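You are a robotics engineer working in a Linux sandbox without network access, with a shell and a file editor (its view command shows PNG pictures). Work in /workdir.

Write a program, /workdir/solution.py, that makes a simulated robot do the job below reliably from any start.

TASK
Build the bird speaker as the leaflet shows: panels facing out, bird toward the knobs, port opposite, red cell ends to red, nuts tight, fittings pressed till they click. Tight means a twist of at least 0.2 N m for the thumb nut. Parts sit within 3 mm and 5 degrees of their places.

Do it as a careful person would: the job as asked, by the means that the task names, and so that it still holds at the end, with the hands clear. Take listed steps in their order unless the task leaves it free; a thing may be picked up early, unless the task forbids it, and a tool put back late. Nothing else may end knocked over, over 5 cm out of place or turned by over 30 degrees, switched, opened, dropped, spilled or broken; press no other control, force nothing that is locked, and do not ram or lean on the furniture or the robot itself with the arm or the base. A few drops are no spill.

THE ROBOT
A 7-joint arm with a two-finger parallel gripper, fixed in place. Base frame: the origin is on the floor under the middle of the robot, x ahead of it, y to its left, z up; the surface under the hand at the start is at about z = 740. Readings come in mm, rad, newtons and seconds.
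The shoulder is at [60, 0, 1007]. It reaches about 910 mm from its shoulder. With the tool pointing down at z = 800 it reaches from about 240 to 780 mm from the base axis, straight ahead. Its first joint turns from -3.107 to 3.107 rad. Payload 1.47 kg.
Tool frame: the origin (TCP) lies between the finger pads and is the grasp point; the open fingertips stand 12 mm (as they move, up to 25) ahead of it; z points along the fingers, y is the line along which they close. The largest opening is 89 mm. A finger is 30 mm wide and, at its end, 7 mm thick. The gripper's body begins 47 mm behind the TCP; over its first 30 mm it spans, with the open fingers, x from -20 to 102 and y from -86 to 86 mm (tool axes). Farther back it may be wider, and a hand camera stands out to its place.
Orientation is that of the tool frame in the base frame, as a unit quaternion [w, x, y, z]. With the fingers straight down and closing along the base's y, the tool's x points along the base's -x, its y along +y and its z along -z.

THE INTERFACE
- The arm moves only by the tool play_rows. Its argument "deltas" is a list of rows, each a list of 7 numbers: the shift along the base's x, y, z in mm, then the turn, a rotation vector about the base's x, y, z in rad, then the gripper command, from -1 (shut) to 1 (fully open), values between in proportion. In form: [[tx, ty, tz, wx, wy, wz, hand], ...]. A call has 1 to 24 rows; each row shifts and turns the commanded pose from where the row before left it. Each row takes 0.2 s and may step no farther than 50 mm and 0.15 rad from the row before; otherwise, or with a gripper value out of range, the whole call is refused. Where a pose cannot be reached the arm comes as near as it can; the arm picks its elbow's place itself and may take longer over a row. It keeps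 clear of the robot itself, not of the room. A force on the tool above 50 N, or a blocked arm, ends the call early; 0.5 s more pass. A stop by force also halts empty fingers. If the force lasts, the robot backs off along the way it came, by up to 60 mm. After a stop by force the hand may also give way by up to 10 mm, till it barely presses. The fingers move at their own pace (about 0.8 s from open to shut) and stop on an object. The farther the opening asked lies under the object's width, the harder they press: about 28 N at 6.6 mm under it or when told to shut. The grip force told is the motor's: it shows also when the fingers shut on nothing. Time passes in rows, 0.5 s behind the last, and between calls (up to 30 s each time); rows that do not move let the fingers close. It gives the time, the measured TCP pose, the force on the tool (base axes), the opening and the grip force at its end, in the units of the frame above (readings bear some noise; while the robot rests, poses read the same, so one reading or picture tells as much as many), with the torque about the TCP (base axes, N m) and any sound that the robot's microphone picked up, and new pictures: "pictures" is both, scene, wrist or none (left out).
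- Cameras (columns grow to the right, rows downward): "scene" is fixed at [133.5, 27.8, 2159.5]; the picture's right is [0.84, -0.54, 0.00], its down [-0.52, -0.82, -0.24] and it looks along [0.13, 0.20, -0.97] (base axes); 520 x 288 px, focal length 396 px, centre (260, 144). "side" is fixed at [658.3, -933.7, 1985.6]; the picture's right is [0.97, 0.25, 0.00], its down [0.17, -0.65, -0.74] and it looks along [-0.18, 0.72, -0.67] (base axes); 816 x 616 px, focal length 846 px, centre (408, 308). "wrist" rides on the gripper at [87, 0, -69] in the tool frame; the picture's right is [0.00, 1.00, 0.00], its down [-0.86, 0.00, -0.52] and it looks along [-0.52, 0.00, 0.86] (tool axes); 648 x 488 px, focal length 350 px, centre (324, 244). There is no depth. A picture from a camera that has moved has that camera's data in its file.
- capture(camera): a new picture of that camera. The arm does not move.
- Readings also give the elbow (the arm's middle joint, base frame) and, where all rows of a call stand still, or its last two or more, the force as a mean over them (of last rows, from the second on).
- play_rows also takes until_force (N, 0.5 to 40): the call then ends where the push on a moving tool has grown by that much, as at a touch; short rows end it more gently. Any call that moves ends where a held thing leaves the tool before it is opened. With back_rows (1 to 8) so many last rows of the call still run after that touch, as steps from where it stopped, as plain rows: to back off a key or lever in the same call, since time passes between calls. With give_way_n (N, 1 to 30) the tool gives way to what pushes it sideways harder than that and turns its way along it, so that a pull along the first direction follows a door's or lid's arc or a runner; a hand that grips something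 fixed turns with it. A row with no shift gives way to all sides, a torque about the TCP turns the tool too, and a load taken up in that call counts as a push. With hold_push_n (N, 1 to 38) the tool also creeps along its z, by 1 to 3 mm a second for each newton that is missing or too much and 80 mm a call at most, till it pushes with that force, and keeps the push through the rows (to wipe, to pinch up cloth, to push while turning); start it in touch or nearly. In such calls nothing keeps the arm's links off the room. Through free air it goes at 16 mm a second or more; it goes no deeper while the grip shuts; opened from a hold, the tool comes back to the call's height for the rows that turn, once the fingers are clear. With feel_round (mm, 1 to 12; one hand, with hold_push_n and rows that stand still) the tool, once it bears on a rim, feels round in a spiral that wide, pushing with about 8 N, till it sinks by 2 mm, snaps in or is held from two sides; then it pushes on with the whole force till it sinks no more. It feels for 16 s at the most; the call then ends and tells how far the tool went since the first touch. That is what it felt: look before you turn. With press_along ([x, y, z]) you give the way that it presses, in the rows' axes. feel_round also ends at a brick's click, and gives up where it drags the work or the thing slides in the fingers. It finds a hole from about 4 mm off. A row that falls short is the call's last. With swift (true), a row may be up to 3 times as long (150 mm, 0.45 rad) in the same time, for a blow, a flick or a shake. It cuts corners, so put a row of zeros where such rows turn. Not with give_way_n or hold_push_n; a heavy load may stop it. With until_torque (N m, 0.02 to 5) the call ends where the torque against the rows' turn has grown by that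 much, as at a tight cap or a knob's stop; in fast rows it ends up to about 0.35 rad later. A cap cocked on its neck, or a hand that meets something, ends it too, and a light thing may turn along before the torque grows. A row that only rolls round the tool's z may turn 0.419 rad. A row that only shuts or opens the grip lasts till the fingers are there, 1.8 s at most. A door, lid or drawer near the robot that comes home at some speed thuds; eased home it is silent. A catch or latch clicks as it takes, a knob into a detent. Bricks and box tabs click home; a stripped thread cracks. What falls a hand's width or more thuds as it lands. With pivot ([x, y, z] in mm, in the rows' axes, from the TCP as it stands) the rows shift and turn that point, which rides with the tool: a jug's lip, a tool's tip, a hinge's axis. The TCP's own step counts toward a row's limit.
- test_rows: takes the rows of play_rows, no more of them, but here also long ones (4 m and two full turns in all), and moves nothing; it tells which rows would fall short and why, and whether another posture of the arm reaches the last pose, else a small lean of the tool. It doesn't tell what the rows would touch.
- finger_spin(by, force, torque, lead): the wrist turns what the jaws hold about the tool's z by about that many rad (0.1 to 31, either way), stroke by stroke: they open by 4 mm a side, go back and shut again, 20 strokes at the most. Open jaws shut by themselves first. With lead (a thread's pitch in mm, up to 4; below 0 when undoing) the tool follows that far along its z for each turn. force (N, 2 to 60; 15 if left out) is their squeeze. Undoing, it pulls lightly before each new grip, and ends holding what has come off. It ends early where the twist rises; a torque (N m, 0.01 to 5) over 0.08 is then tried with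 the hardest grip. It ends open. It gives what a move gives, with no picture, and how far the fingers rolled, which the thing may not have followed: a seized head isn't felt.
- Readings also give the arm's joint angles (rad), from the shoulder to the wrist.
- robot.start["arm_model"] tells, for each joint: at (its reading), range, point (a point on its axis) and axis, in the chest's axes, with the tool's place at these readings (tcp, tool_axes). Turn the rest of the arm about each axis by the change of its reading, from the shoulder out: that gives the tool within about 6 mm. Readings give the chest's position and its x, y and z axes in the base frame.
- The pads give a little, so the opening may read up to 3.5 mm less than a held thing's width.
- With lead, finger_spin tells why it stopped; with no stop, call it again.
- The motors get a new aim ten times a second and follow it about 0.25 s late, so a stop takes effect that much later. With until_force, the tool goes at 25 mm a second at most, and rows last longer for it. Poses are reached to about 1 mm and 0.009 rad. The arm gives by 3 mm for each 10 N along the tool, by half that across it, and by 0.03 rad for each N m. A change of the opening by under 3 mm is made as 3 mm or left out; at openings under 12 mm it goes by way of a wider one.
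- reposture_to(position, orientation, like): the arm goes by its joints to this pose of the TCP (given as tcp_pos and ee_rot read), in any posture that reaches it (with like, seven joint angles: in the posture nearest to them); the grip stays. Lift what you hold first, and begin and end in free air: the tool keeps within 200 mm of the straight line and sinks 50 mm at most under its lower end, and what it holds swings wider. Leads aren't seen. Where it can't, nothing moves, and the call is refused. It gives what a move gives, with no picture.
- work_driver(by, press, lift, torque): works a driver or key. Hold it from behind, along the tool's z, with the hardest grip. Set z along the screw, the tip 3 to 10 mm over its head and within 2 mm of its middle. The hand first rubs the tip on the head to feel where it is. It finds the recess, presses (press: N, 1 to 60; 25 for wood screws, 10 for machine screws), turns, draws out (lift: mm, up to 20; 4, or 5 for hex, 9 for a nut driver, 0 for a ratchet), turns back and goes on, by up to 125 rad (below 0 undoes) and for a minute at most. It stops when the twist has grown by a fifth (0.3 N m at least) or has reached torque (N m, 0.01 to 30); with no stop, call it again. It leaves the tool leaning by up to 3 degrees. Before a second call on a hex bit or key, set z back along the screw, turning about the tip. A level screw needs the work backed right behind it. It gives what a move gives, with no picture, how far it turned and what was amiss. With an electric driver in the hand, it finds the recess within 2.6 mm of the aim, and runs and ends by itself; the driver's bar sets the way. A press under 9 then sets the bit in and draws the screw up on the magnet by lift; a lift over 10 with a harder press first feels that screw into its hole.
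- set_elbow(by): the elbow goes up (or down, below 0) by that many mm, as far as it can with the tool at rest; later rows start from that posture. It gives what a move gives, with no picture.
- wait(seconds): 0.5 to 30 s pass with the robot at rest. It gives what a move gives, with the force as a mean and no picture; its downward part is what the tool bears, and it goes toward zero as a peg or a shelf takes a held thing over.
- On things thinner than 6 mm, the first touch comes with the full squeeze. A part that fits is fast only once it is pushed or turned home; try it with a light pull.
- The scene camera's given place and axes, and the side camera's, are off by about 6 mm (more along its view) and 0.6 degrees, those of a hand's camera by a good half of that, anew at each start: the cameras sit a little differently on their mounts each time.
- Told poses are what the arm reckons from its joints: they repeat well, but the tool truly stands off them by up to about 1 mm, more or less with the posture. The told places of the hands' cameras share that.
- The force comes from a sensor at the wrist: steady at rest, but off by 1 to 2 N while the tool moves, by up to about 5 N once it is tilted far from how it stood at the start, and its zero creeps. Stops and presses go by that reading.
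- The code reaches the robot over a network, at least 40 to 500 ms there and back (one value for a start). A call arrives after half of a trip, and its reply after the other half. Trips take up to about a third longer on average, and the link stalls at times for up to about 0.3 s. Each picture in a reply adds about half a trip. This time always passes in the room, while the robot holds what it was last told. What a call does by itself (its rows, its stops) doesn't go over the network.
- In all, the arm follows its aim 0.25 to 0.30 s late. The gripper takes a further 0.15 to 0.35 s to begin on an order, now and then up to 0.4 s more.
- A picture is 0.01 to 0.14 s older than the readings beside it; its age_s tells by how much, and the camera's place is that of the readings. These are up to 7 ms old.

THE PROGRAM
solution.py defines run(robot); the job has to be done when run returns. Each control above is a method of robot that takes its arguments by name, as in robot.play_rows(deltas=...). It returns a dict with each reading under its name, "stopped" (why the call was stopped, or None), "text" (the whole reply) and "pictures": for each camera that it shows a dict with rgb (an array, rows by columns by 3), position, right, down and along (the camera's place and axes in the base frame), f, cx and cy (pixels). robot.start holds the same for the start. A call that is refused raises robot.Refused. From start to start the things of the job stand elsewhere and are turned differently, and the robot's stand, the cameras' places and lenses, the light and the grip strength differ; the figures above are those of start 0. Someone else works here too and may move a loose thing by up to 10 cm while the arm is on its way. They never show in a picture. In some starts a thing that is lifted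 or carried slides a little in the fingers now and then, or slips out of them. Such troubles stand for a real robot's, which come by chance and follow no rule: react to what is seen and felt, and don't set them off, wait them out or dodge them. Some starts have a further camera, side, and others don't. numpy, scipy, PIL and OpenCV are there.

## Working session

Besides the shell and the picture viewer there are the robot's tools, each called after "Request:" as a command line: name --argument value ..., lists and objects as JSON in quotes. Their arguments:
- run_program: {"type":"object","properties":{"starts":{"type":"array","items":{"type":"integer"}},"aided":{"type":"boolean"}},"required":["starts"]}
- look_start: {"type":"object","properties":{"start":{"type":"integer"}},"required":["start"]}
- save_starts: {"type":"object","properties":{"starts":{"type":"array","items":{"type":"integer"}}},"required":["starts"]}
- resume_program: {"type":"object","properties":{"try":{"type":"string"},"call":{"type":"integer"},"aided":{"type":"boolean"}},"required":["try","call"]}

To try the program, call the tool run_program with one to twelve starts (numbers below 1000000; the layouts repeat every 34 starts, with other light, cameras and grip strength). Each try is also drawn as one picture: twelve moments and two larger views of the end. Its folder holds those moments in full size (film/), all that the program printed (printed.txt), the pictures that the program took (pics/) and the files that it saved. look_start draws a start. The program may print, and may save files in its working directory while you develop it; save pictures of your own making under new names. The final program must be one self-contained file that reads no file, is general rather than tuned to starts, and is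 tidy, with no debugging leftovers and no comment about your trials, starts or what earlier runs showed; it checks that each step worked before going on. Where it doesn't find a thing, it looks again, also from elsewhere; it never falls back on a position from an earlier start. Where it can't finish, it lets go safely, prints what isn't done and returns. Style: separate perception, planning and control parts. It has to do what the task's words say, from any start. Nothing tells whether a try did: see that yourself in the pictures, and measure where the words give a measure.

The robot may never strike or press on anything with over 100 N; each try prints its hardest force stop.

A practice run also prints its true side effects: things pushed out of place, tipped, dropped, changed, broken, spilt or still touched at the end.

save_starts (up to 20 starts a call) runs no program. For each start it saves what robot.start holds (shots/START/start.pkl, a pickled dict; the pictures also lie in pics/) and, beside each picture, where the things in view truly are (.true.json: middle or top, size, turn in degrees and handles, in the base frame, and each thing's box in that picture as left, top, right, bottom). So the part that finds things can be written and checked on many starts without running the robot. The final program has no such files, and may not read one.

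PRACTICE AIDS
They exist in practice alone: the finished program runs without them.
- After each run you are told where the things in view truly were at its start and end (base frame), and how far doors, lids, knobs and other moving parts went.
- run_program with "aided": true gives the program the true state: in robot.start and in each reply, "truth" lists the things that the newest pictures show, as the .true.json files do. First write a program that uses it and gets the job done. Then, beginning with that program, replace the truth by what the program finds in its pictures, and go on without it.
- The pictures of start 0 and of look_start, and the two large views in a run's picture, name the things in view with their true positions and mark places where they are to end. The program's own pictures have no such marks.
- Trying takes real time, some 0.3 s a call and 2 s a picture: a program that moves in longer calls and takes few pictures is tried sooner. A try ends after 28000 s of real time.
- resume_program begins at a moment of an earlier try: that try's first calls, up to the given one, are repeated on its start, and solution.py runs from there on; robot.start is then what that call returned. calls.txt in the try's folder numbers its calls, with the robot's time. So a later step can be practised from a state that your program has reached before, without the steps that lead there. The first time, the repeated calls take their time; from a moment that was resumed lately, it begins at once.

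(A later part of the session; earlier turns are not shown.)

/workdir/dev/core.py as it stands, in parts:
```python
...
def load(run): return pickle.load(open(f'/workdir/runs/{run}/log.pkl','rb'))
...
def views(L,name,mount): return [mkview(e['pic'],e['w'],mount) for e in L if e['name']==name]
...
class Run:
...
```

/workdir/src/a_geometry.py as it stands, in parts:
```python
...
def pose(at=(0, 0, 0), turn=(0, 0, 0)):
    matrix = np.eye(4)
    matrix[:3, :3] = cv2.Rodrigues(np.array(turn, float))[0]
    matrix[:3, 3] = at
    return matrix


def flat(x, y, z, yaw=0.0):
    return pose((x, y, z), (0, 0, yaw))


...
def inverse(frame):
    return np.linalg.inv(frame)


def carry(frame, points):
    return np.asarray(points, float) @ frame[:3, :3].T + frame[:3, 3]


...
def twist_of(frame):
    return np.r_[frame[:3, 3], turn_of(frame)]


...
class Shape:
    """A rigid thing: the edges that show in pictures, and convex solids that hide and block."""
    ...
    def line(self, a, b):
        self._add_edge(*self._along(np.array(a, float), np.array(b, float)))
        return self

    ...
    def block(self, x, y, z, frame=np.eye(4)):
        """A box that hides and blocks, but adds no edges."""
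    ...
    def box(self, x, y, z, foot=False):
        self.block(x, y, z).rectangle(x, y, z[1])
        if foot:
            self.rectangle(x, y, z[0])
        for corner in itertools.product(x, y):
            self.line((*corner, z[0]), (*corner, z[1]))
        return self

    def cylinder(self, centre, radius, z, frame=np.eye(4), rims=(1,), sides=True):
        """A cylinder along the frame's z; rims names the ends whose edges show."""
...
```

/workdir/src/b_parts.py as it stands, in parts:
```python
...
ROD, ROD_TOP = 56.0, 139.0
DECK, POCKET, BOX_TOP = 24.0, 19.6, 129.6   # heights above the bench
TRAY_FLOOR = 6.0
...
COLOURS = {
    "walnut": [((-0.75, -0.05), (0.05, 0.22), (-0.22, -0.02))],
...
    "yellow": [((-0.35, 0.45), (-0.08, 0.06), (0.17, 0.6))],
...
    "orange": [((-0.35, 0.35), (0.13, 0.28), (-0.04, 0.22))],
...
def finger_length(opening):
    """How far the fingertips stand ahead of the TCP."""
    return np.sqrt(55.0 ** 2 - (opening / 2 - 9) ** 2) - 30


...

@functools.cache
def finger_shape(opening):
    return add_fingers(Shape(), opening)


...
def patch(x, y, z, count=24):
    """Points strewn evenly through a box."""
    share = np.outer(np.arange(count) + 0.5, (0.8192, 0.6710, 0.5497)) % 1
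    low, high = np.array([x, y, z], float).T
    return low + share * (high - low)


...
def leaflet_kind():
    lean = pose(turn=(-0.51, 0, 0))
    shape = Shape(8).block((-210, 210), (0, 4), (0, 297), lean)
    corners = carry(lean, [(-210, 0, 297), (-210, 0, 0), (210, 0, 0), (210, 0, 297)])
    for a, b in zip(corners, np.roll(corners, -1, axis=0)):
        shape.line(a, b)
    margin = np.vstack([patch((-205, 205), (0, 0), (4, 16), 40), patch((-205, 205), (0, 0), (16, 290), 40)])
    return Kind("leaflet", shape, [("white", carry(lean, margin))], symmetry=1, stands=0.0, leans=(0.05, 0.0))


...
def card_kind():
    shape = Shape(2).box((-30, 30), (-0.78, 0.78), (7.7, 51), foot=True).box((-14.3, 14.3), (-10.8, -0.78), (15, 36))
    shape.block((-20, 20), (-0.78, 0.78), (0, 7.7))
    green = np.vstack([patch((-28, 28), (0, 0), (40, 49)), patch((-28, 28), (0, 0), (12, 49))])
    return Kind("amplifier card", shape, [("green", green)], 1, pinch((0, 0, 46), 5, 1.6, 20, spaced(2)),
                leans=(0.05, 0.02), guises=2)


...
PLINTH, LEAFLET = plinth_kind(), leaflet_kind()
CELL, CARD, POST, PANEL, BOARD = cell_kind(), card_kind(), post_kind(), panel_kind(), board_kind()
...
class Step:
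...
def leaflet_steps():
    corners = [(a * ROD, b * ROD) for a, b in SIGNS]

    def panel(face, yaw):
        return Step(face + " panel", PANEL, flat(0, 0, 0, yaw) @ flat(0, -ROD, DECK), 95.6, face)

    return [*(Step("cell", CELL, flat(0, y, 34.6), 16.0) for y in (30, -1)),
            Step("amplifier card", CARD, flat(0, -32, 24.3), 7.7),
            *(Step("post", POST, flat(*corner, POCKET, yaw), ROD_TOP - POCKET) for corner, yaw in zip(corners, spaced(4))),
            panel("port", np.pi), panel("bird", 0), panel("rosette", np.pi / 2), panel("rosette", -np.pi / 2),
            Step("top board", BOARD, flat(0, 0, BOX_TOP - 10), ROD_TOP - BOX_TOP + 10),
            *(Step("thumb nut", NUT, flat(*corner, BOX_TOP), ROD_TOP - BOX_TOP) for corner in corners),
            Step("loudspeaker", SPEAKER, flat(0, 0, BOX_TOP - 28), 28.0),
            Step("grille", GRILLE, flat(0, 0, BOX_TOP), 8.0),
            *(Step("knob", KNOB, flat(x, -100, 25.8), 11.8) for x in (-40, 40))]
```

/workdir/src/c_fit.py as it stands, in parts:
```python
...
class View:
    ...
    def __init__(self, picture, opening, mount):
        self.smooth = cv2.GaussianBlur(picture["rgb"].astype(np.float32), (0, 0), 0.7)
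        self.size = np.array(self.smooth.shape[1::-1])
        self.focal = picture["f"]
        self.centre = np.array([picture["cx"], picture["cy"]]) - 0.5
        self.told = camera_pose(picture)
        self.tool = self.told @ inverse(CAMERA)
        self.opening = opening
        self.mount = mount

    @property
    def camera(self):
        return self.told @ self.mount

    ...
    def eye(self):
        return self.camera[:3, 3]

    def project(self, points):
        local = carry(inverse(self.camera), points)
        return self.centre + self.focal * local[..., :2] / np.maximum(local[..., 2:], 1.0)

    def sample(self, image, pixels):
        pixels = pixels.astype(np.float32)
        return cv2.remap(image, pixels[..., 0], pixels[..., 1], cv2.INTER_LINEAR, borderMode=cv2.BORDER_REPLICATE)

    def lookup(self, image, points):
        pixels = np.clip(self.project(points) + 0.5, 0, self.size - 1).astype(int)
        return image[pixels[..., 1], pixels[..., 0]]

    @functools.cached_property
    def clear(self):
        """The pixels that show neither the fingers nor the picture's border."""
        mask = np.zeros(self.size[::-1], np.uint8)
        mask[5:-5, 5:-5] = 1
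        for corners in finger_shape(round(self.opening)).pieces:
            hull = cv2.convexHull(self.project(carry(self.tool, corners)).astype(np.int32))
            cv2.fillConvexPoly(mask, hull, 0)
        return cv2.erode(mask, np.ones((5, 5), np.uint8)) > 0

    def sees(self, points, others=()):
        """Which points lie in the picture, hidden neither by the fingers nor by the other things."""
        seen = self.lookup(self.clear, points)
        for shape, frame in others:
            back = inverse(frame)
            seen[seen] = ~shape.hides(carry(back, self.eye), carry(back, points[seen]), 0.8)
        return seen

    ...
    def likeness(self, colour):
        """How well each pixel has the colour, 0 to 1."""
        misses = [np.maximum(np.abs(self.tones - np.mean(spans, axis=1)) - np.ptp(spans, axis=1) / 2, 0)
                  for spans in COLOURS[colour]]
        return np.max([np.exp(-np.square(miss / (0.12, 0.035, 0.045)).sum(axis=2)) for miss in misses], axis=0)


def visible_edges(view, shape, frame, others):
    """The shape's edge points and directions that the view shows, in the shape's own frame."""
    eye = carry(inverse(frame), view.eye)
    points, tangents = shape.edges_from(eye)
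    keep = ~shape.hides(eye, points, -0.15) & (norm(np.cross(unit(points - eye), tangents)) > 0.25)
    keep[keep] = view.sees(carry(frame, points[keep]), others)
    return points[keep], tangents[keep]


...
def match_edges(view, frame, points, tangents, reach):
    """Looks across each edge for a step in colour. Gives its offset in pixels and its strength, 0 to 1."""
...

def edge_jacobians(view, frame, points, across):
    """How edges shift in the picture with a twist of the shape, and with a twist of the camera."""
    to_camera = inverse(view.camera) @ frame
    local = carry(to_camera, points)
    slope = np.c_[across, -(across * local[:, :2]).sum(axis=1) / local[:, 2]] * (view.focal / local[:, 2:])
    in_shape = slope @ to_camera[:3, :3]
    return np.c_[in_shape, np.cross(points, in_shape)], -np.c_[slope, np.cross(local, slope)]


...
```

View /workdir/v/m.png

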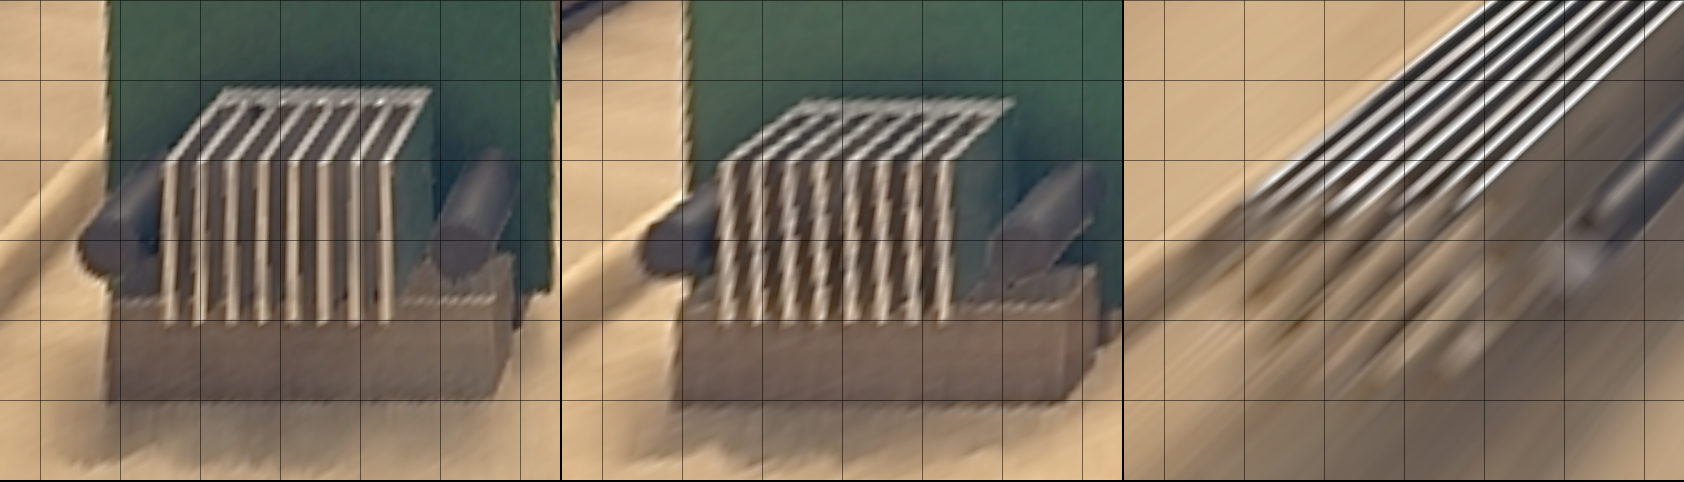

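```bash
cd /workdir; python3 - <<'E'
s=open('src/b_parts.py').read()
s=s.replace('''.box((-14.3, 14.3), (-10.8, -0.78), (15, 36))
    shape.block((-20, 20), (-0.78, 0.78), (0, 7.7))
''','''.box((-14.3, 14.3), (-10.8, -0.78), (14.7, 35))
    shape.block((-20, 20), (-0.78, 0.78), (0, 7.7))
    for x in (-22, 22):
        shape.cylinder((x, 24.3), 4, (0.78, 10), pose(turn=(np.pi / 2, 0, 0)))
''')
s=s.replace('''@functools.cache
def hand_shape''','''def fingertip_edges(opening):
    """The outlines that the fingertips show to the hand's camera."""
    shape, tip = Shape(1.5), finger_length(opening)
    for side in (-1, 1):
        pad, back = side * (opening / 2 + 0.2), side * (opening / 2 + 7.45)
        shape.line((-10, pad, tip - 1.2), (10, pad, tip - 1.2)).line((-14.6, pad, tip - 24), (-14.6, pad, tip - 5))
        shape.line((15.45, back, tip - 13), (15.45, back, tip - 3))
    return shape.points, shape.tangents


@functools.cache
def hand_shape''')
s=s.replace('Step("cell", CELL, flat(0, y, 34.6), 16.0)','Step("cell", CELL, flat(0, y, 36.0), 15.0)')
s=s.replace("DECK, POCKET, BOX_TOP = 24.0, 19.6, 129.6","DECK, POCKET, BOX_TOP = 24.0, 19.3, 129.3")
s=s.replace("flat(0, -ROD, DECK), 95.6, face)","flat(0, -ROD, DECK), POCKET + 100 - DECK, face)")
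s=s.replace('''margin = np.vstack([patch((-205, 205), (0, 0), (4, 16), 40), patch((-205, 205), (0, 0), (16, 290), 40)])''','''margin = np.vstack([patch((-205, 205), (0, 0), (3, 12), 40), patch((-205, 205), (0, 0), (12, 290)),
                        patch((-207, -200), (0, 0), (3, 290)), patch((200, 207), (0, 0), (3, 290))])''')
open('src/b_parts.py','w').write(s)

s=open('src/c_fit.py').read()
s=s[:s.index("def edge_jacobians")]+'''def edge_equations(view, frame, points, tangents, reach):
    """For each edge point: how far off it is in the picture, how surely so, and how that
    changes with a twist of the frame (six numbers) and of the camera (six more)."""
    offsets, strengths, across = match_edges(view, frame, points, tangents, reach)
    to_camera = inverse(view.camera) @ frame
    local = carry(to_camera, points)
    slope = np.c_[across, -(across * local[:, :2]).sum(axis=1) / local[:, 2]] * (view.focal / local[:, 2:])
    in_frame = slope @ to_camera[:3, :3]
    return np.c_[offsets, strengths, in_frame, np.cross(points, in_frame), -slope, -np.cross(local, slope)]


def robust_step(equations, spread, moved, reach):
    """The twist that best meets the equations, with little regard for stray edges."""
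    offsets, strengths, rows = equations[:, 0], equations[:, 1], equations[:, 2:2 + len(spread)]
    prior, change = 1 / np.square(spread), np.zeros(len(spread))
    for _ in range(3):
        weights = 0.5 * strengths / (1 + ((offsets - rows @ change) / (0.8 * reach)) ** 2) ** 2
        change = np.linalg.solve(rows.T @ (rows * weights[:, None]) + np.diag(prior),
                                 rows.T @ (weights * offsets) - prior * moved)
    return change


def narrowing(reach):
    return np.r_[np.geomspace(max(reach, 0.8), 0.8, 8), 0.8, 0.8]


@dataclass
class Fit:
    frame: np.ndarray
    support: float      # the share of the visible edges that the pictures confirm


def fit_shape(views, shape, guess, spread, others=(), reach=3.0, pivot=np.eye(4)):
    """Moves the shape till its edges lie on those in the views.

    spread tells how far the guess may be off, as a twist about the pivot, a frame on the shape."""
    frame, back = guess @ pivot, inverse(pivot)
    for turn, scale in enumerate(narrowing(reach)):
        if turn % 4 == 0:
            edges = [(view, *visible_edges(view, shape, frame @ back, others)) for view in views]
            edges = [(view, carry(back, points), tangents @ back[:3, :3].T) for view, points, tangents in edges if len(points)]
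        if not edges:
            return Fit(guess, 0.0)
        equations = np.vstack([edge_equations(view, frame, points, tangents, scale) for view, points, tangents in edges])
        change = robust_step(equations, spread, twist_of(inverse(guess @ pivot) @ frame), scale)
        frame = frame @ pose(change[:3], change[3:])
    return Fit(frame @ back, np.sum(equations[:, 1] * np.exp(-0.5 * (equations[:, 0] / 0.9) ** 2)) / (len(equations) + 5))


def fit_mount(views, shape, guess, reach):
    """Corrects the camera's mount, which the views share, by the fingertips and by a level thing in view."""
    frame, mount = guess, views[0].mount
    for scale in narrowing(reach):
        equations = []
        for view in views:
            points, tangents = visible_edges(view, shape, frame, ())
            if len(points):
                equations.append(edge_equations(view, frame, points, tangents, scale))
            fingers = edge_equations(view, view.tool, *fingertip_edges(view.opening), 2 * scale)
            equations.append(fingers * np.r_[0.5, 8, [0] * 6, [0.5] * 6])
        change = robust_step(np.vstack(equations), np.array([8, 8, 3, 1e-4, 1e-4, 0.05, 4, 4, 4, 0.015, 0.015, 0.015]),
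                             np.r_[twist_of(inverse(guess) @ frame), twist_of(mount)], scale)
        frame = frame @ pose(change[:3], change[3:6])
        mount[:] = mount @ pose(change[6:9], change[9:])
    return frame
'''
old=s[s.index("    @functools.cached_property\n    def clear"):s.index("    def sees(")]
s=s.replace(old,'''    def covered(self, shape, frame):
        """The pixels that a thing takes up."""
        mask = np.zeros(self.size[::-1], np.uint8)
        for piece in shape.pieces:
            pixels = np.clip(self.project(carry(frame, piece)), -5000, 5000)
            cv2.fillConvexPoly(mask, cv2.convexHull(np.round(pixels).astype(np.int32)), 1)
        return cv2.dilate(mask, np.ones((3, 3), np.uint8)) > 0

    @functools.cached_property
    def clear(self):
        """The pixels that show neither the fingers nor the picture's border."""
        inner = np.pad(np.ones(self.size[::-1] - 10, bool), 5)
        return inner & ~self.covered(finger_shape(round(self.opening)), self.tool)

''')
s=s.replace("        self.mount = mount\n\n    @property\n    def camera","        self.mount = mount\n        self.likenesses = {}\n\n    @property\n    def camera")
old=s[s.index("        misses = [np.maximum"):s.index("def visible_edges")]
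s=s.replace(old,'''        if colour not in self.likenesses:
            misses = [np.maximum(np.abs(self.tones - spans.mean(axis=1)) - np.ptp(spans, axis=1) / 2, 0)
                      for spans in np.float32(COLOURS[colour])]
            self.likenesses[colour] = np.max([np.exp(-np.square(miss) @ np.float32([70, 800, 500])) for miss in misses], axis=0)
        return self.likenesses[colour]


''')
open('src/c_fit.py','w').write(s)
E
cat > /tmp/t.py <<'E'
exec(open('/workdir/dev/core.py').read())
M=pickle.load(open('dev/mounts2.pkl','rb')); RUNS=('004_start0','004_start11','004_start15')
for r,(m0,fr) in zip(RUNS,M):
    for idx in (range(14),(0,3,8,11),(1,5,7,10),(2,4,12,13)):
        m=np.eye(4); V=views(load(r),'plinth',m); f=fr@pose((3,-3,0))
        for reach in (7,3,2): f=fit_mount([V[i] for i in idx],PLINTH.shape,f,reach)
        D=np.array([twist_of(inverse(f)@fit_shape([v],PLINTH.shape,f,[3,3,1e-3,1e-5,1e-5,.02],reach=2).frame)[:2] for v in V])
        print(twist_of(m)*[1,1,1,1000,1000,1000],f[:3,3],np.sqrt((D**2).mean(0)),np.abs(np.median([match_edges(v,v.tool,*fingertip_edges(v.opening),1.5)[0] for v in V],0)).max())
R=Run('007'); f=R.states[0]['plinth']['frame']; R.mount[:]=np.eye(4); V=[R.view(n) for n in (7,8,9,10,4)]
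for reach in (7,3,2): f=fit_mount(V,PLINTH.shape,f,reach)
print(twist_of(R.mount)*[1,1,1,1000,1000,1000],f[:3,3])
for n in (7,8,9,10,23,24,53,54,76,77): print(n,twist_of(inverse(f)@fit_shape([R.view(n)],PLINTH.shape,f,[3,3,1e-3,1e-5,1e-5,.02],reach=2).frame)[:2],end=' ')
E
python3 /tmp/t.py
```

```text
[ 2.38   3.851 -4.275  2.14  -3.259 -0.758] [344.857 364.177 740.202] [0.426 0.149] 0.4277768209576607
[ 2.477  3.739 -4.254  1.036 -3.871 -0.588] [344.811 364.179 740.473] [0.44  0.148] 0.39444972574710846
[ 2.468  3.973 -4.288  3.004 -3.73  -0.388] [344.841 364.147 740.176] [0.437 0.213] 0.4755014721304178
[ 2.337  3.959 -4.266  3.282 -2.969 -0.785] [345.028 364.197 739.404] [0.404 0.169] 0.4505013953894377
[-1.551 -1.306 -5.436 -3.918  0.508 -2.22 ] [352.166 486.072 740.038] [0.197 0.113] 0.21731869131326675
[-1.423 -1.33  -5.434 -4.134 -0.175 -1.683] [352.106 486.124 740.167] [0.245 0.118] 0.23748093098402023
[-1.496 -1.218 -5.482 -3.236  0.5   -1.373] [352.121 486.14  739.927] [0.237 0.146] 0.31248101592063904
[-1.655 -1.249 -5.402 -3.437  1.073 -2.693] [352.391 485.985 739.691] [0.291 0.159] 0.20369982719421387
[ 0.499 -1.996  2.613 -3.259 -1.543 -3.776] [322.372 483.384 739.96 ] [0.297 0.314] 0.2688332721590996
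[ 0.287 -1.871  2.551 -1.847 -0.546 -5.06 ] [322.573 483.458 739.762] [0.337 0.393] 0.28707345575094223
[ 0.398 -1.986  2.644 -3.453 -0.679 -3.701] [322.275 483.279 739.925] [0.353 0.344] 0.35347289592027664
[ 0.7   -1.965  2.566 -2.994 -2.695 -2.975] [322.214 483.432 739.871] [0.337 0.365] 0.2111784890294075
[ 2.36   3.746 -4.361  0.853 -3.089 -0.959] [344.767 364.426 740.622]
7 [0.026 0.261] 8 [-0.377 -0.483] 9 [0.145 0.041] 10 [ 0.409 -0.421] 23 [0.306 0.143] 24 [-0.389  0.594] 53 [-0.105  0.243] 54 [-0.362  0.723] 76 [-0.099  0.22 ] 77 [-0.431  0.638] 
```

```bash
cd /workdir && ls -la . src dev && wc -l src/*.py dev/*.py && cat src/a_geometry.py src/b_parts.py
```

```text
.:
total 96
drwxr-xr-x  9 agent agent  4096 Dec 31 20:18 .
drwxr-xr-x 22 root  root   4096 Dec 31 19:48 ..
drwxr-xr-x  2 agent agent  4096 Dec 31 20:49 dev
drwxr-xr-x  2 agent agent  4096 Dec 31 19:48 pics
drwxr-xr-x 10 agent agent  4096 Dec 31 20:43 runs
drwxr-xr-x 22 agent agent  4096 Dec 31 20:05 shots
-rw-r--r--  1 agent agent 57729 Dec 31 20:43 solution.py
drwxr-xr-x  2 agent agent  4096 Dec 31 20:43 src
drwxr-xr-x  3 agent agent  4096 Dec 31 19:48 start0
drwxr-xr-x  2 agent agent  4096 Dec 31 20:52 v

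dev:
total 80
drwxr-xr-x 2 agent agent 4096 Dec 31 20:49 .
drwxr-xr-x 9 agent agent 4096 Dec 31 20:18 ..
-rw-r--r-- 1 agent agent  693 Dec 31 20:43 build.py
-rw-r--r-- 1 agent agent 2550 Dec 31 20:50 core.py
-rw-r--r-- 1 agent agent 1735 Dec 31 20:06 e1.py
-rw-r--r-- 1 agent agent 1576 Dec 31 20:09 e2.py
-rw-r--r-- 1 agent agent 1545 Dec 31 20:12 e3.py
-rw-r--r-- 1 agent agent 1732 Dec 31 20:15 e4.py
-rw-r--r-- 1 agent agent  720 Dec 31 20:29 e5.py
-rw-r--r-- 1 agent agent 4386 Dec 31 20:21 m_parts.py
-rw-r--r-- 1 agent agent 2327 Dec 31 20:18 m_plinth.py
-rw-r--r-- 1 agent agent 2032 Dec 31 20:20 m_plinth2.py
-rw-r--r-- 1 agent agent 1120 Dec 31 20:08 mont.py
-rw-r--r-- 1 agent agent 1088 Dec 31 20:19 mounts.pkl
-rw-r--r-- 1 agent agent 1088 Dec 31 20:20 mounts2.pkl
-rw-r--r-- 1 agent agent 1237 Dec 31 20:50 ov.py
-rw-r--r-- 1 agent agent 1509 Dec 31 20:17 rect.py
-rw-r--r-- 1 agent agent 3945 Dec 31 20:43 wrap.py
-rw-r--r-- 1 agent agent 2338 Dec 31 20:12 xlib.py

src:
total 76
drwxr-xr-x 2 agent agent  4096 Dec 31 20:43 .
drwxr-xr-x 9 agent agent  4096 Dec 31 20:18 ..
-rw-r--r-- 1 agent agent  7468 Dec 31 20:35 a_geometry.py
-rw-r--r-- 1 agent agent 13216 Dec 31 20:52 b_parts.py
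-rw-r--r-- 1 agent agent  9084 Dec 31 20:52 c_fit.py
-rw-r--r-- 1 agent agent  3973 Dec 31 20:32 d_search.py
-rw-r--r-- 1 agent agent  3127 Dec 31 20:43 e_scene.py
-rw-r--r-- 1 agent agent  6677 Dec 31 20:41 f_plan.py
-rw-r--r-- 1 agent agent  4433 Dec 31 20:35 g_arm.py
-rw-r--r-- 1 agent agent  7550 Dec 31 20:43 h_job.py
  202 src/a_geometry.py
  265 src/b_parts.py
  187 src/c_fit.py
   75 src/d_search.py
   69 src/e_scene.py
  153 src/f_plan.py
  104 src/g_arm.py
  153 src/h_job.py
   10 dev/build.py
   46 dev/core.py
   31 dev/e1.py
   30 dev/e2.py
   30 dev/e3.py
   31 dev/e4.py
   17 dev/e5.py
   60 dev/m_parts.py
   31 dev/m_plinth.py
   22 dev/m_plinth2.py
   19 dev/mont.py
   11 dev/ov.py
   27 dev/rect.py
   66 dev/wrap.py
   46 dev/xlib.py
 1685 total
import functools
import itertools
import re
from dataclasses import dataclass, field

import cv2
import numpy as np
from scipy.spatial.transform import Rotation

# =============================================================================
# Geometry: poses are 4 x 4 matrices, lengths are mm and angles are rad
# =============================================================================

X, Y, Z = np.eye(3)


def pose(at=(0, 0, 0), turn=(0, 0, 0)):
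    matrix = np.eye(4)
    matrix[:3, :3] = cv2.Rodrigues(np.array(turn, float))[0]
    matrix[:3, 3] = at
    return matrix


def flat(x, y, z, yaw=0.0):
    return pose((x, y, z), (0, 0, yaw))


def shifted(frame, by):
    return pose(by) @ frame


def inverse(frame):
    return np.linalg.inv(frame)


def carry(frame, points):
    return np.asarray(points, float) @ frame[:3, :3].T + frame[:3, 3]


def turn_of(frame):
    return Rotation.from_matrix(frame[:3, :3]).as_rotvec()


def twist_of(frame):
    return np.r_[frame[:3, 3], turn_of(frame)]


def yaw_of(frame):
    return np.arctan2(frame[1, 0], frame[0, 0])


def wrap(angle):
    return (angle + np.pi) % (2 * np.pi) - np.pi


def norm(vectors):
    return np.linalg.norm(vectors, axis=-1)


def unit(vectors):
    return vectors / np.maximum(norm(vectors), 1e-9)[..., None]


def distance(a, b):
    return norm(a[:3, 3] - b[:3, 3])


def angle_between(a, b):
    return norm(turn_of(inverse(a) @ b))


class Shape:
    """A rigid thing: the edges that show in pictures, and convex solids that hide and block."""

    def __init__(self, spacing=2.5):
        self.spacing = spacing
        self.points = np.zeros((0, 3))
        self.tangents = np.zeros((0, 3))
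        self.tubes = []
        self.solids = []
        self.pieces = []

    def _along(self, a, b):
        count = max(2, round(norm(b - a) / self.spacing + 0.013))
        margin = min(0.3, 1.0 / norm(b - a))
        points = a + np.linspace(margin, 1 - margin, count)[:, None] * (b - a)
        return points, np.tile(unit(b - a), (count, 1))

    def _add_edge(self, points, tangents):
        self.points = np.vstack([self.points, points])
        self.tangents = np.vstack([self.tangents, tangents])

    def line(self, a, b):
        self._add_edge(*self._along(np.array(a, float), np.array(b, float)))
        return self

    def outline(self, corners, z):
        for a, b in zip(corners, np.roll(corners, -1, axis=0)):
            self.line((*a, z), (*b, z))
        return self

    def rectangle(self, x, y, z):
        return self.outline([(x[0], y[0]), (x[1], y[0]), (x[1], y[1]), (x[0], y[1])], z)

    def ring(self, centre, radius, frame=np.eye(4)):
        count = max(12, round(2 * np.pi * radius / self.spacing))
        angle = np.arange(count) * 2 * np.pi / count
        spokes = np.c_[np.cos(angle), np.sin(angle), np.zeros(count)]
        self._add_edge(carry(frame, centre + radius * spokes), np.cross(Z, spokes) @ frame[:3, :3].T)
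        return self

    def _add_solid(self, normals, offsets, skin, frame):
        normals = normals @ frame[:3, :3].T
        self.solids.append(np.c_[normals, offsets + normals @ frame[:3, 3]])
        self.pieces.append(carry(frame, skin))

    def block(self, x, y, z, frame=np.eye(4)):
        """A box that hides and blocks, but adds no edges."""
        ticks = [np.linspace(*span, 2 + int((span[1] - span[0]) / 9)) for span in (x, y, z)]
        grid = np.stack(np.meshgrid(*ticks), -1).reshape(-1, 3)
        low, high = np.array([x, y, z], float).T
        skin = grid[((grid == low) | (grid == high)).any(axis=1)]
        self._add_solid(np.vstack([np.eye(3), -np.eye(3)]), np.r_[high, -low], skin, frame)
        return self

    def box(self, x, y, z, foot=False):
        self.block(x, y, z).rectangle(x, y, z[1])
        if foot:
            self.rectangle(x, y, z[0])
        for corner in itertools.product(x, y):
            self.line((*corner, z[0]), (*corner, z[1]))
        return self

    def cylinder(self, centre, radius, z, frame=np.eye(4), rims=(1,), sides=True):
        """A cylinder along the frame's z; rims names the ends whose edges show."""
        angle = np.arange(16) * np.pi / 8
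        spokes = np.c_[np.cos(angle), np.sin(angle), np.zeros(16)]
        middle = np.r_[centre, 0.0]
        levels = np.linspace(*z, 2 + int((z[1] - z[0]) / 6))
        skin = np.vstack([middle + radius * spokes[::1 if radius > 8 else 4] + h * Z for h in levels])
        offsets = np.r_[spokes @ middle + 0.98 * radius, z[1], -z[0]]
        self._add_solid(np.vstack([spokes, Z, -Z]), offsets, skin, frame)
        for end in rims:
            self.ring(middle + z[end] * Z, radius, frame)
        if sides:
            self.tubes.append((*carry(frame, [middle + z[0] * Z, middle + z[1] * Z]), radius))
        return self

    def add(self, other, frame):
        self._add_edge(carry(frame, other.points), other.tangents @ frame[:3, :3].T)
        self.tubes += [(carry(frame, a), carry(frame, b), radius) for a, b, radius in other.tubes]
        for planes, piece in zip(other.solids, other.pieces):
            self._add_solid(planes[:, :3], planes[:, 3], piece, frame)
        return self

    def edges_from(self, eye):
        """Edge points and their directions, with the outlines of cylinders as seen from the eye."""
        points, tangents = [self.points], [self.tangents]
        for a, b, radius in self.tubes:
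            axis = unit(b - a)
            toward = eye - a - axis * ((eye - a) @ axis)
            cosine = min(radius / max(norm(toward), 1e-6), 1.0)
            for side in (-1, 1):
                spoke = cosine * unit(toward) + side * np.sqrt(1 - cosine ** 2) * np.cross(axis, unit(toward))
                on_line, along = self._along(a + radius * spoke, b + radius * spoke)
                points.append(on_line)
                tangents.append(along)
        return np.vstack(points), np.vstack(tangents)

    def skin(self):
        return np.vstack(self.pieces)

    def bounds(self):
        return self.skin.min(axis=0), self.skin.max(axis=0)

    def _planes(self):
        planes = np.vstack(self.solids)
        return planes[:, :3], planes[:, 3], np.cumsum([0] + [len(s) for s in self.solids[:-1]])

    def hides(self, eye, points, margin):
        """Which of the points lie behind the solids, grown by the margin, as seen from the eye."""
        normals, offsets, starts = self._planes
        room = offsets + margin - normals @ eye
        rate = (points - eye) @ normals.T
        crossing = room / np.where(np.abs(rate) < 1e-9, 1e-9, rate)
        enters = np.maximum.reduceat(np.where(rate < -1e-9, crossing, 0.0), starts, axis=1)
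        leaves = np.minimum.reduceat(np.where(rate < -1e-9, 1.0, crossing), starts, axis=1)
        return (enters < np.minimum(leaves, 1.0)).any(axis=1)

    def gap_to(self, points):
        """A lower bound of each point's distance from the solids; below 0 inside."""
        normals, offsets, starts = self._planes
        return np.maximum.reduceat(points @ normals.T - offsets, starts, axis=1).min(axis=1)

    def least_gap(self, points, limit):
        """The smallest of these distances, if it lies under the limit."""
        low, high = self.bounds
        close = points[((points > low - limit) & (points < high + limit)).all(axis=1)]
        return min(self.gap_to(close).min(), limit) if len(close) else limit

# =============================================================================
# The kit and the hand: shapes, colours, grips and places
# =============================================================================

SIGNS = ((-1, -1), (1, -1), (1, 1), (-1, 1))
ROD, ROD_TOP = 56.0, 139.0
DECK, POCKET, BOX_TOP = 24.0, 19.3, 129.3   # heights above the bench
TRAY_FLOOR = 6.0
ALONG_X = pose(turn=(0, np.pi / 2, 0))      # lays a cylinder's axis along x
DOWNWARD = pose(turn=(np.pi, 0, 0))
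CAMERA = pose((86.8, 0, -69.8), (0, -0.5437, 0)) @ flat(0, 0, 0, np.pi / 2)
FULL_OPENING = 88.8

# Colours against the bench's wood, as spans of log red, log red/green and log green/blue.
COLOURS = {
    "walnut": [((-0.75, -0.05), (0.05, 0.22), (-0.22, -0.02))],
    "dark": [((-1.6, -0.35), (-0.01, 0.18), (-0.34, -0.1))],
    "yellow": [((-0.35, 0.45), (-0.08, 0.06), (0.17, 0.6))],
    "brass": [((-0.6, 0.45), (-0.14, 0.12), (0.22, 0.8)), ((0.3, 0.8), (-0.28, -0.16), (-0.35, 0.5))],
    "orange": [((-0.35, 0.35), (0.13, 0.28), (-0.04, 0.22))],
    "red": [((-0.8, 0.4), (0.32, 1.2), (-0.45, 0.0))],
    "blue": [((-1.6, -0.1), (-1.0, -0.38), (-0.95, -0.5))],
    "green": [((-1.8, -0.2), (-0.8, -0.24), (-0.22, 0.2))],
    "black": [((-2.5, -0.5), (-0.3, -0.08), (-0.5, -0.2))],
    "pale": [((0.12, 0.6), (-0.17, -0.06), (-0.22, -0.07))],
    "white": [((-0.1, 0.7), (-0.32, -0.14), (-0.4, -0.18))],
}


def finger_length(opening):
    """How far the fingertips stand ahead of the TCP."""
    return np.sqrt(55.0 ** 2 - (opening / 2 - 9) ** 2) - 30


def add_fingers(shape, opening):
    tip = finger_length(opening)
    for side in (-1, 1):
        for thickness, span in ((7, (tip - 15, tip)), (13.5, (tip - 40, tip - 15)),
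                                (24, (tip - 52, tip - 40)), (42, (tip - 85, tip - 52))):
            shape.block((-15.5, 15.5), sorted((side * opening / 2, side * (opening / 2 + thickness))), span)
    return shape


@functools.cache
def finger_shape(opening):
    return add_fingers(Shape(), opening)


def fingertip_edges(opening):
    """The outlines that the fingertips show to the hand's camera."""
    shape, tip = Shape(1.5), finger_length(opening)
    for side in (-1, 1):
        pad, back = side * (opening / 2 + 0.2), side * (opening / 2 + 7.45)
        shape.line((-10, pad, tip - 1.2), (10, pad, tip - 1.2)).line((-14.6, pad, tip - 24), (-14.6, pad, tip - 5))
        shape.line((15.45, back, tip - 13), (15.45, back, tip - 3))
    return shape.points, shape.tangents


@functools.cache
def hand_shape(opening):
    return (add_fingers(Shape(), opening).block((-22, 22), (-52, 52), (-77, -47))
            .block((-29, 29), (-52, 52), (-105, -77)).block((-52, -25), (-18, 18), (-130, -85))
            .block((68, 106), (-16, 16), (-100, -47)).block((29, 95), (-16, 16), (-170, -100))
            .cylinder((0, 0), 39, (-150, -105), rims=(), sides=False)
            .cylinder((0, 0), 48, (-290, -150), rims=(), sides=False))


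@dataclass
class Grip:
    tool: np.ndarray    # the tool's pose in the part's frame
    width: float
    room: float         # how much wider the fingers come and go
    cost: float


def pinch(point, bite, width, room, yaws, tilts=(0.0,), rolls=(0.0,), floor=-np.inf, aside=0.0):
    """Grips from above about a point that lies bite behind the fingertips, which stay over the floor.

    They tilt about the line along which the fingers close, and roll across it. With aside
    the point lies that far from the pads' middle, toward their lower corner."""
    grips = []
    for yaw, tilt, roll in itertools.product(yaws, tilts, rolls):
        height = max(point[2], floor + bite * np.cos(tilt) + (15.5 - aside) * abs(np.sin(tilt)))
        back = pose((aside * np.sign(tilt), 0, bite - finger_length(width)))
        tool = flat(*point[:2], height, yaw) @ DOWNWARD @ pose(turn=roll * X) @ pose(turn=tilt * Y) @ back
        grips.append(Grip(tool, width, room, 3 * abs(tilt) + 20 * abs(roll)))
    return grips


def spaced(count):
    return np.arange(count) * 2 * np.pi / count


def both_ways(*sizes):
    return (0.0, *sizes, *np.negative(sizes))


def patch(x, y, z, count=24):
    """Points strewn evenly through a box."""
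    share = np.outer(np.arange(count) + 0.5, (0.8192, 0.6710, 0.5497)) % 1
    low, high = np.array([x, y, z], float).T
    return low + share * (high - low)


def band(inner, outer, z, count=24):
    """Points strewn evenly over a flat ring."""
    angle, radius = np.arange(count) * 2.4, np.sqrt(np.linspace(inner ** 2, outer ** 2, count))
    return np.c_[radius * np.cos(angle), radius * np.sin(angle), np.full(count, z)]


@dataclass(eq=False)
class Kind:
    name: str
    shape: Shape
    paint: list                     # pairs of a colour and points that show it
    symmetry: int                   # it looks the same this often in a turn about its z; 0 if round
    grips: list = field(default_factory=list)
    stands: float = TRAY_FLOOR      # its height above the bench in the tray
    leans: tuple = (0.0, 0.0)       # how far it may lean there, about its x and y
    guises: int = 1                 # so many turns about its z are told apart by edges, not by colour

    @property
    def radius(self):
        return norm(self.shape.skin[:, :2]).max()


def plinth_kind():
    shape = Shape(3).block((-77, 77), (-123, 77), (6, POCKET))
    shape.rectangle((-77, 77), (-124, 77), DECK).rectangle((-70.3, 70.3), (-122.4, -78), DECK + 0.35)
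    near, far = ROD - 13.55, ROD + 13.55
    for x, y in (((-77, 77), (-124, -far)), ((-77, 77), (far, 77)), ((-77, 77), (-near, near)),
                 ((-near, near), (-far, far)), ((-77, -far), (-far, far)), ((far, 77), (-far, far))):
        shape.block(x, y, (6, DECK))
    for a, b in SIGNS:
        rod = (a * ROD, b * ROD)
        shape.cylinder(rod, 2.7, (POCKET, 127.6), rims=(0,)).cylinder(rod, 3.0, (127.6, ROD_TOP - 1), rims=(0,))
        shape.ring((*rod, ROD_TOP), 2.2)
        shape.rectangle((a * near, a * far), (b * near, b * far), DECK)
    shape.box((-25.2, 25.2), (-37.2, -26.8), (DECK, 32)).rectangle((-20.4, 20.4), (-33.05, -30.95), 32)
    for y in (-1, 30):
        bed = ((-37.4, 37.4), (y - 13, y + 13))
        shape.block(*bed, (DECK, 25.6)).rectangle(*bed, 25.6)
        for a in (-1, 1):
            shape.box(sorted((a * 33.3, a * 37)), (y - 8.8, y + 8.8), (25.6, 41.8))
        for a, b in SIGNS:
            shape.box(sorted((a * 22.2, a * 27.9)), sorted((y + b * 9.7, y + b * 12.4)), (25.6, 35.8))
    for x in (-40, 40):
        shape.cylinder((x, -100), 6, (DECK, 25.8), sides=False).cylinder((x, -100), 2.7, (25.8, 37.6))
    deck = np.vstack([patch((-72, 72), (48, 74), (DECK, DECK)), patch((-72, 72), (-74, -42), (DECK, DECK))])
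    return Kind("plinth", shape, [("yellow", patch((-67, 67), (-119, -81), (DECK, DECK), 60)), ("walnut", deck)],
                symmetry=1, stands=0.0)


def leaflet_kind():
    lean = pose(turn=(-0.51, 0, 0))
    shape = Shape(8).block((-210, 210), (0, 4), (0, 297), lean)
    corners = carry(lean, [(-210, 0, 297), (-210, 0, 0), (210, 0, 0), (210, 0, 297)])
    for a, b in zip(corners, np.roll(corners, -1, axis=0)):
        shape.line(a, b)
    margin = np.vstack([patch((-205, 205), (0, 0), (3, 12), 40), patch((-205, 205), (0, 0), (12, 290)),
                        patch((-207, -200), (0, 0), (3, 290)), patch((200, 207), (0, 0), (3, 290))])
    return Kind("leaflet", shape, [("white", carry(lean, margin))], symmetry=1, stands=0.0, leans=(0.05, 0.0))


def cell_kind():
    shape = Shape(2).cylinder((0, 0), 9, (-32.5, 31), ALONG_X, rims=(0, 1)).ring((0, 0, 19.2), 9.02, ALONG_X)
    paint = [("blue", patch((-29, 16), (-5, 5), (0, 4))), ("red", patch((22, 29), (-5, 5), (0, 4), 10))]
    return Kind("cell", shape, paint, 1, pinch((0, 0, 0), 5, 18, 8, spaced(2)),
                stands=15.0, leans=(0.0, 0.04))


def card_kind():
    shape = Shape(2).box((-30, 30), (-0.78, 0.78), (7.7, 51), foot=True).box((-14.3, 14.3), (-10.8, -0.78), (14.7, 35))
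    shape.block((-20, 20), (-0.78, 0.78), (0, 7.7))
    for x in (-22, 22):
        shape.cylinder((x, 24.3), 4, (0.78, 10), pose(turn=(np.pi / 2, 0, 0)))
    green = np.vstack([patch((-28, 28), (0, 0), (40, 49)), patch((-28, 28), (0, 0), (12, 49))])
    return Kind("amplifier card", shape, [("green", green)], 1, pinch((0, 0, 46), 5, 1.6, 20, spaced(2)),
                leans=(0.05, 0.02), guises=2)


def post_kind():
    side, groove, depth = 13.0, 4.5, 6.8
    corners = [(-side, -side), (side, -side), (side, -groove), (depth, -groove), (depth, groove), (side, groove),
               (side, side), (groove, side), (groove, depth), (-groove, depth), (-groove, side), (-side, side)]
    shape = Shape(2.5).outline(corners, 100).ring((0, 0, 100), 3.45).outline(corners, 0)
    for corner in corners:
        shape.line((*corner, 0), (*corner, 100))
    for x, y in (((-side, depth), (-side, depth)), ((depth, side), (-side, -groove)),
                 ((-side, -groove), (depth, side)), ((groove, side), (groove, side))):
        shape.block(x, y, (0, 100))
    grips = pinch((0, 0, 86), 9, 26, 12, spaced(4), both_ways(0.25, 0.5, 0.75), both_ways(0.06))
    paint = np.vstack([patch((-11, 11), (-11, 11), (100, 100)), patch((-11, 11), (-11, 11), (5, 95))])
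    return Kind("post", shape, [("dark", paint)], 1, grips, leans=(0.01, 0.01), guises=4)


def panel_kind():
    shape = Shape(3).box((-48.25, 48.25), (-4, 4), (0, 94.2), foot=True).block((-36, 36), (-9, -4), (12, 82))
    grips = pinch((0, 0, 89), 5, 8, 14, spaced(2))
    for x in (-1, 1):
        for yaw in spaced(2):
            outward = -x * np.cos(yaw)
            for reach, tilt in ((0, 0.25), (30, 0.25), (38, 0.5), (40, 0.75), (41, 1.0)):
                grips += pinch((x * reach, 0, 88), 6, 8, 14, [yaw], [outward * tilt], both_ways(0.07, 0.14, 0.21))
    return Kind("panel", shape, [("pale", patch((-46, 46), (-2.5, 2.5), (94.2, 94.2), 40))], 1, grips,
                leans=(0.06, 0.0))


def board_kind():
    shape = Shape(3).rectangle((-69, 69), (-69, 69), 10).rectangle((-69, 69), (-69, 69), 0)
    for radius in (23.1, 31.1, 32.9):
        shape.ring((0, 0, 10), radius)
    grips = []
    for (a, b), yaw in zip(SIGNS, spaced(4)):
        shape.ring((a * ROD, b * ROD, 10), 3.5).line((a * 69, b * 69, 0), (a * 69, b * 69, 10))
        shape.block((-69, 69), (17.6, 69), (0, 10), flat(0, 0, 0, yaw))
        grips += pinch(carry(flat(0, 0, 0, yaw), (0, 43.3, 5)), 9, 51.4, 10, yaw + spaced(2))
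    paint = np.vstack([band(36, 64, 10, 40), *(patch((a * 62, a * 66), (b * 62, b * 66), (10, 10), 5) for a, b in SIGNS)])
    return Kind("top board", shape, [("orange", paint)], 4, grips, stands=16.0)


def round_kinds():
    yaws, tilts = spaced(24), both_ways(0.15, 0.3, 0.45)
    nut = Shape(2).cylinder((0, 0), 12.7, (3.5, 13.5), rims=(0, 1)).cylinder((0, 0), 7, (0, 3.5), rims=(), sides=False)
    speaker = Shape(2).cylinder((0, 0), 26.5, (28, 36), rims=(0, 1)).ring((0, 0, 36), 19.5)
    speaker.cylinder((0, 0), 16.4, (0, 12), rims=(0,)).cylinder((0, 0), 15, (12, 28), rims=(), sides=False)
    grille = Shape(2).cylinder((0, 0), 30, (0, 12.8), rims=(0, 1)).ring((0, 0, 13.3), 25.2)
    knob = Shape(2).cylinder((0, 0), 12, (0, 15.3), rims=(0, 1)).ring((0, 0, 17), 10.3)
    return (Kind("thumb nut", nut, [("brass", band(0, 10.5, 13.5))], 0, pinch((0, 0, 9.5), 4.5, 25.4, 8, yaws)),
            Kind("loudspeaker", speaker, [("black", band(21.5, 25, 36, 40))], 0,
                 pinch((0, 0, 32), 2.5, 53, 10, yaws, both_ways(0.15, 0.3, 0.45, 0.6), floor=29, aside=8)),
            Kind("grille", grille, [("brass", band(26.5, 29, 13.3, 40))], 0, pinch((0, 0, 8), 5, 60, 10, yaws, tilts, floor=2)),
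            Kind("knob", knob, [("red", band(0, 10, 16))], 0, pinch((0, 0, 14), 5, 24, 10, yaws, both_ways(0.08, 0.16, 0.3))))


PLINTH, LEAFLET = plinth_kind(), leaflet_kind()
CELL, CARD, POST, PANEL, BOARD = cell_kind(), card_kind(), post_kind(), panel_kind(), board_kind()
NUT, SPEAKER, GRILLE, KNOB = round_kinds()


@dataclass
class Step:
    name: str
    kind: Kind
    seat: np.ndarray    # the part's pose in the plinth's frame
    mouth: float        # how far above the seat it meets what guides it
    face: str = ""


def leaflet_steps():
    corners = [(a * ROD, b * ROD) for a, b in SIGNS]

    def panel(face, yaw):
        return Step(face + " panel", PANEL, flat(0, 0, 0, yaw) @ flat(0, -ROD, DECK), POCKET + 100 - DECK, face)

    return [*(Step("cell", CELL, flat(0, y, 36.0), 15.0) for y in (30, -1)),
            Step("amplifier card", CARD, flat(0, -32, 24.3), 7.7),
            *(Step("post", POST, flat(*corner, POCKET, yaw), ROD_TOP - POCKET) for corner, yaw in zip(corners, spaced(4))),
            panel("port", np.pi), panel("bird", 0), panel("rosette", np.pi / 2), panel("rosette", -np.pi / 2),
            Step("top board", BOARD, flat(0, 0, BOX_TOP - 10), ROD_TOP - BOX_TOP + 10),
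            *(Step("thumb nut", NUT, flat(*corner, BOX_TOP), ROD_TOP - BOX_TOP) for corner in corners),
            Step("loudspeaker", SPEAKER, flat(0, 0, BOX_TOP - 28), 28.0),
            Step("grille", GRILLE, flat(0, 0, BOX_TOP), 8.0),
            *(Step("knob", KNOB, flat(x, -100, 25.8), 11.8) for x in (-40, 40))]
```

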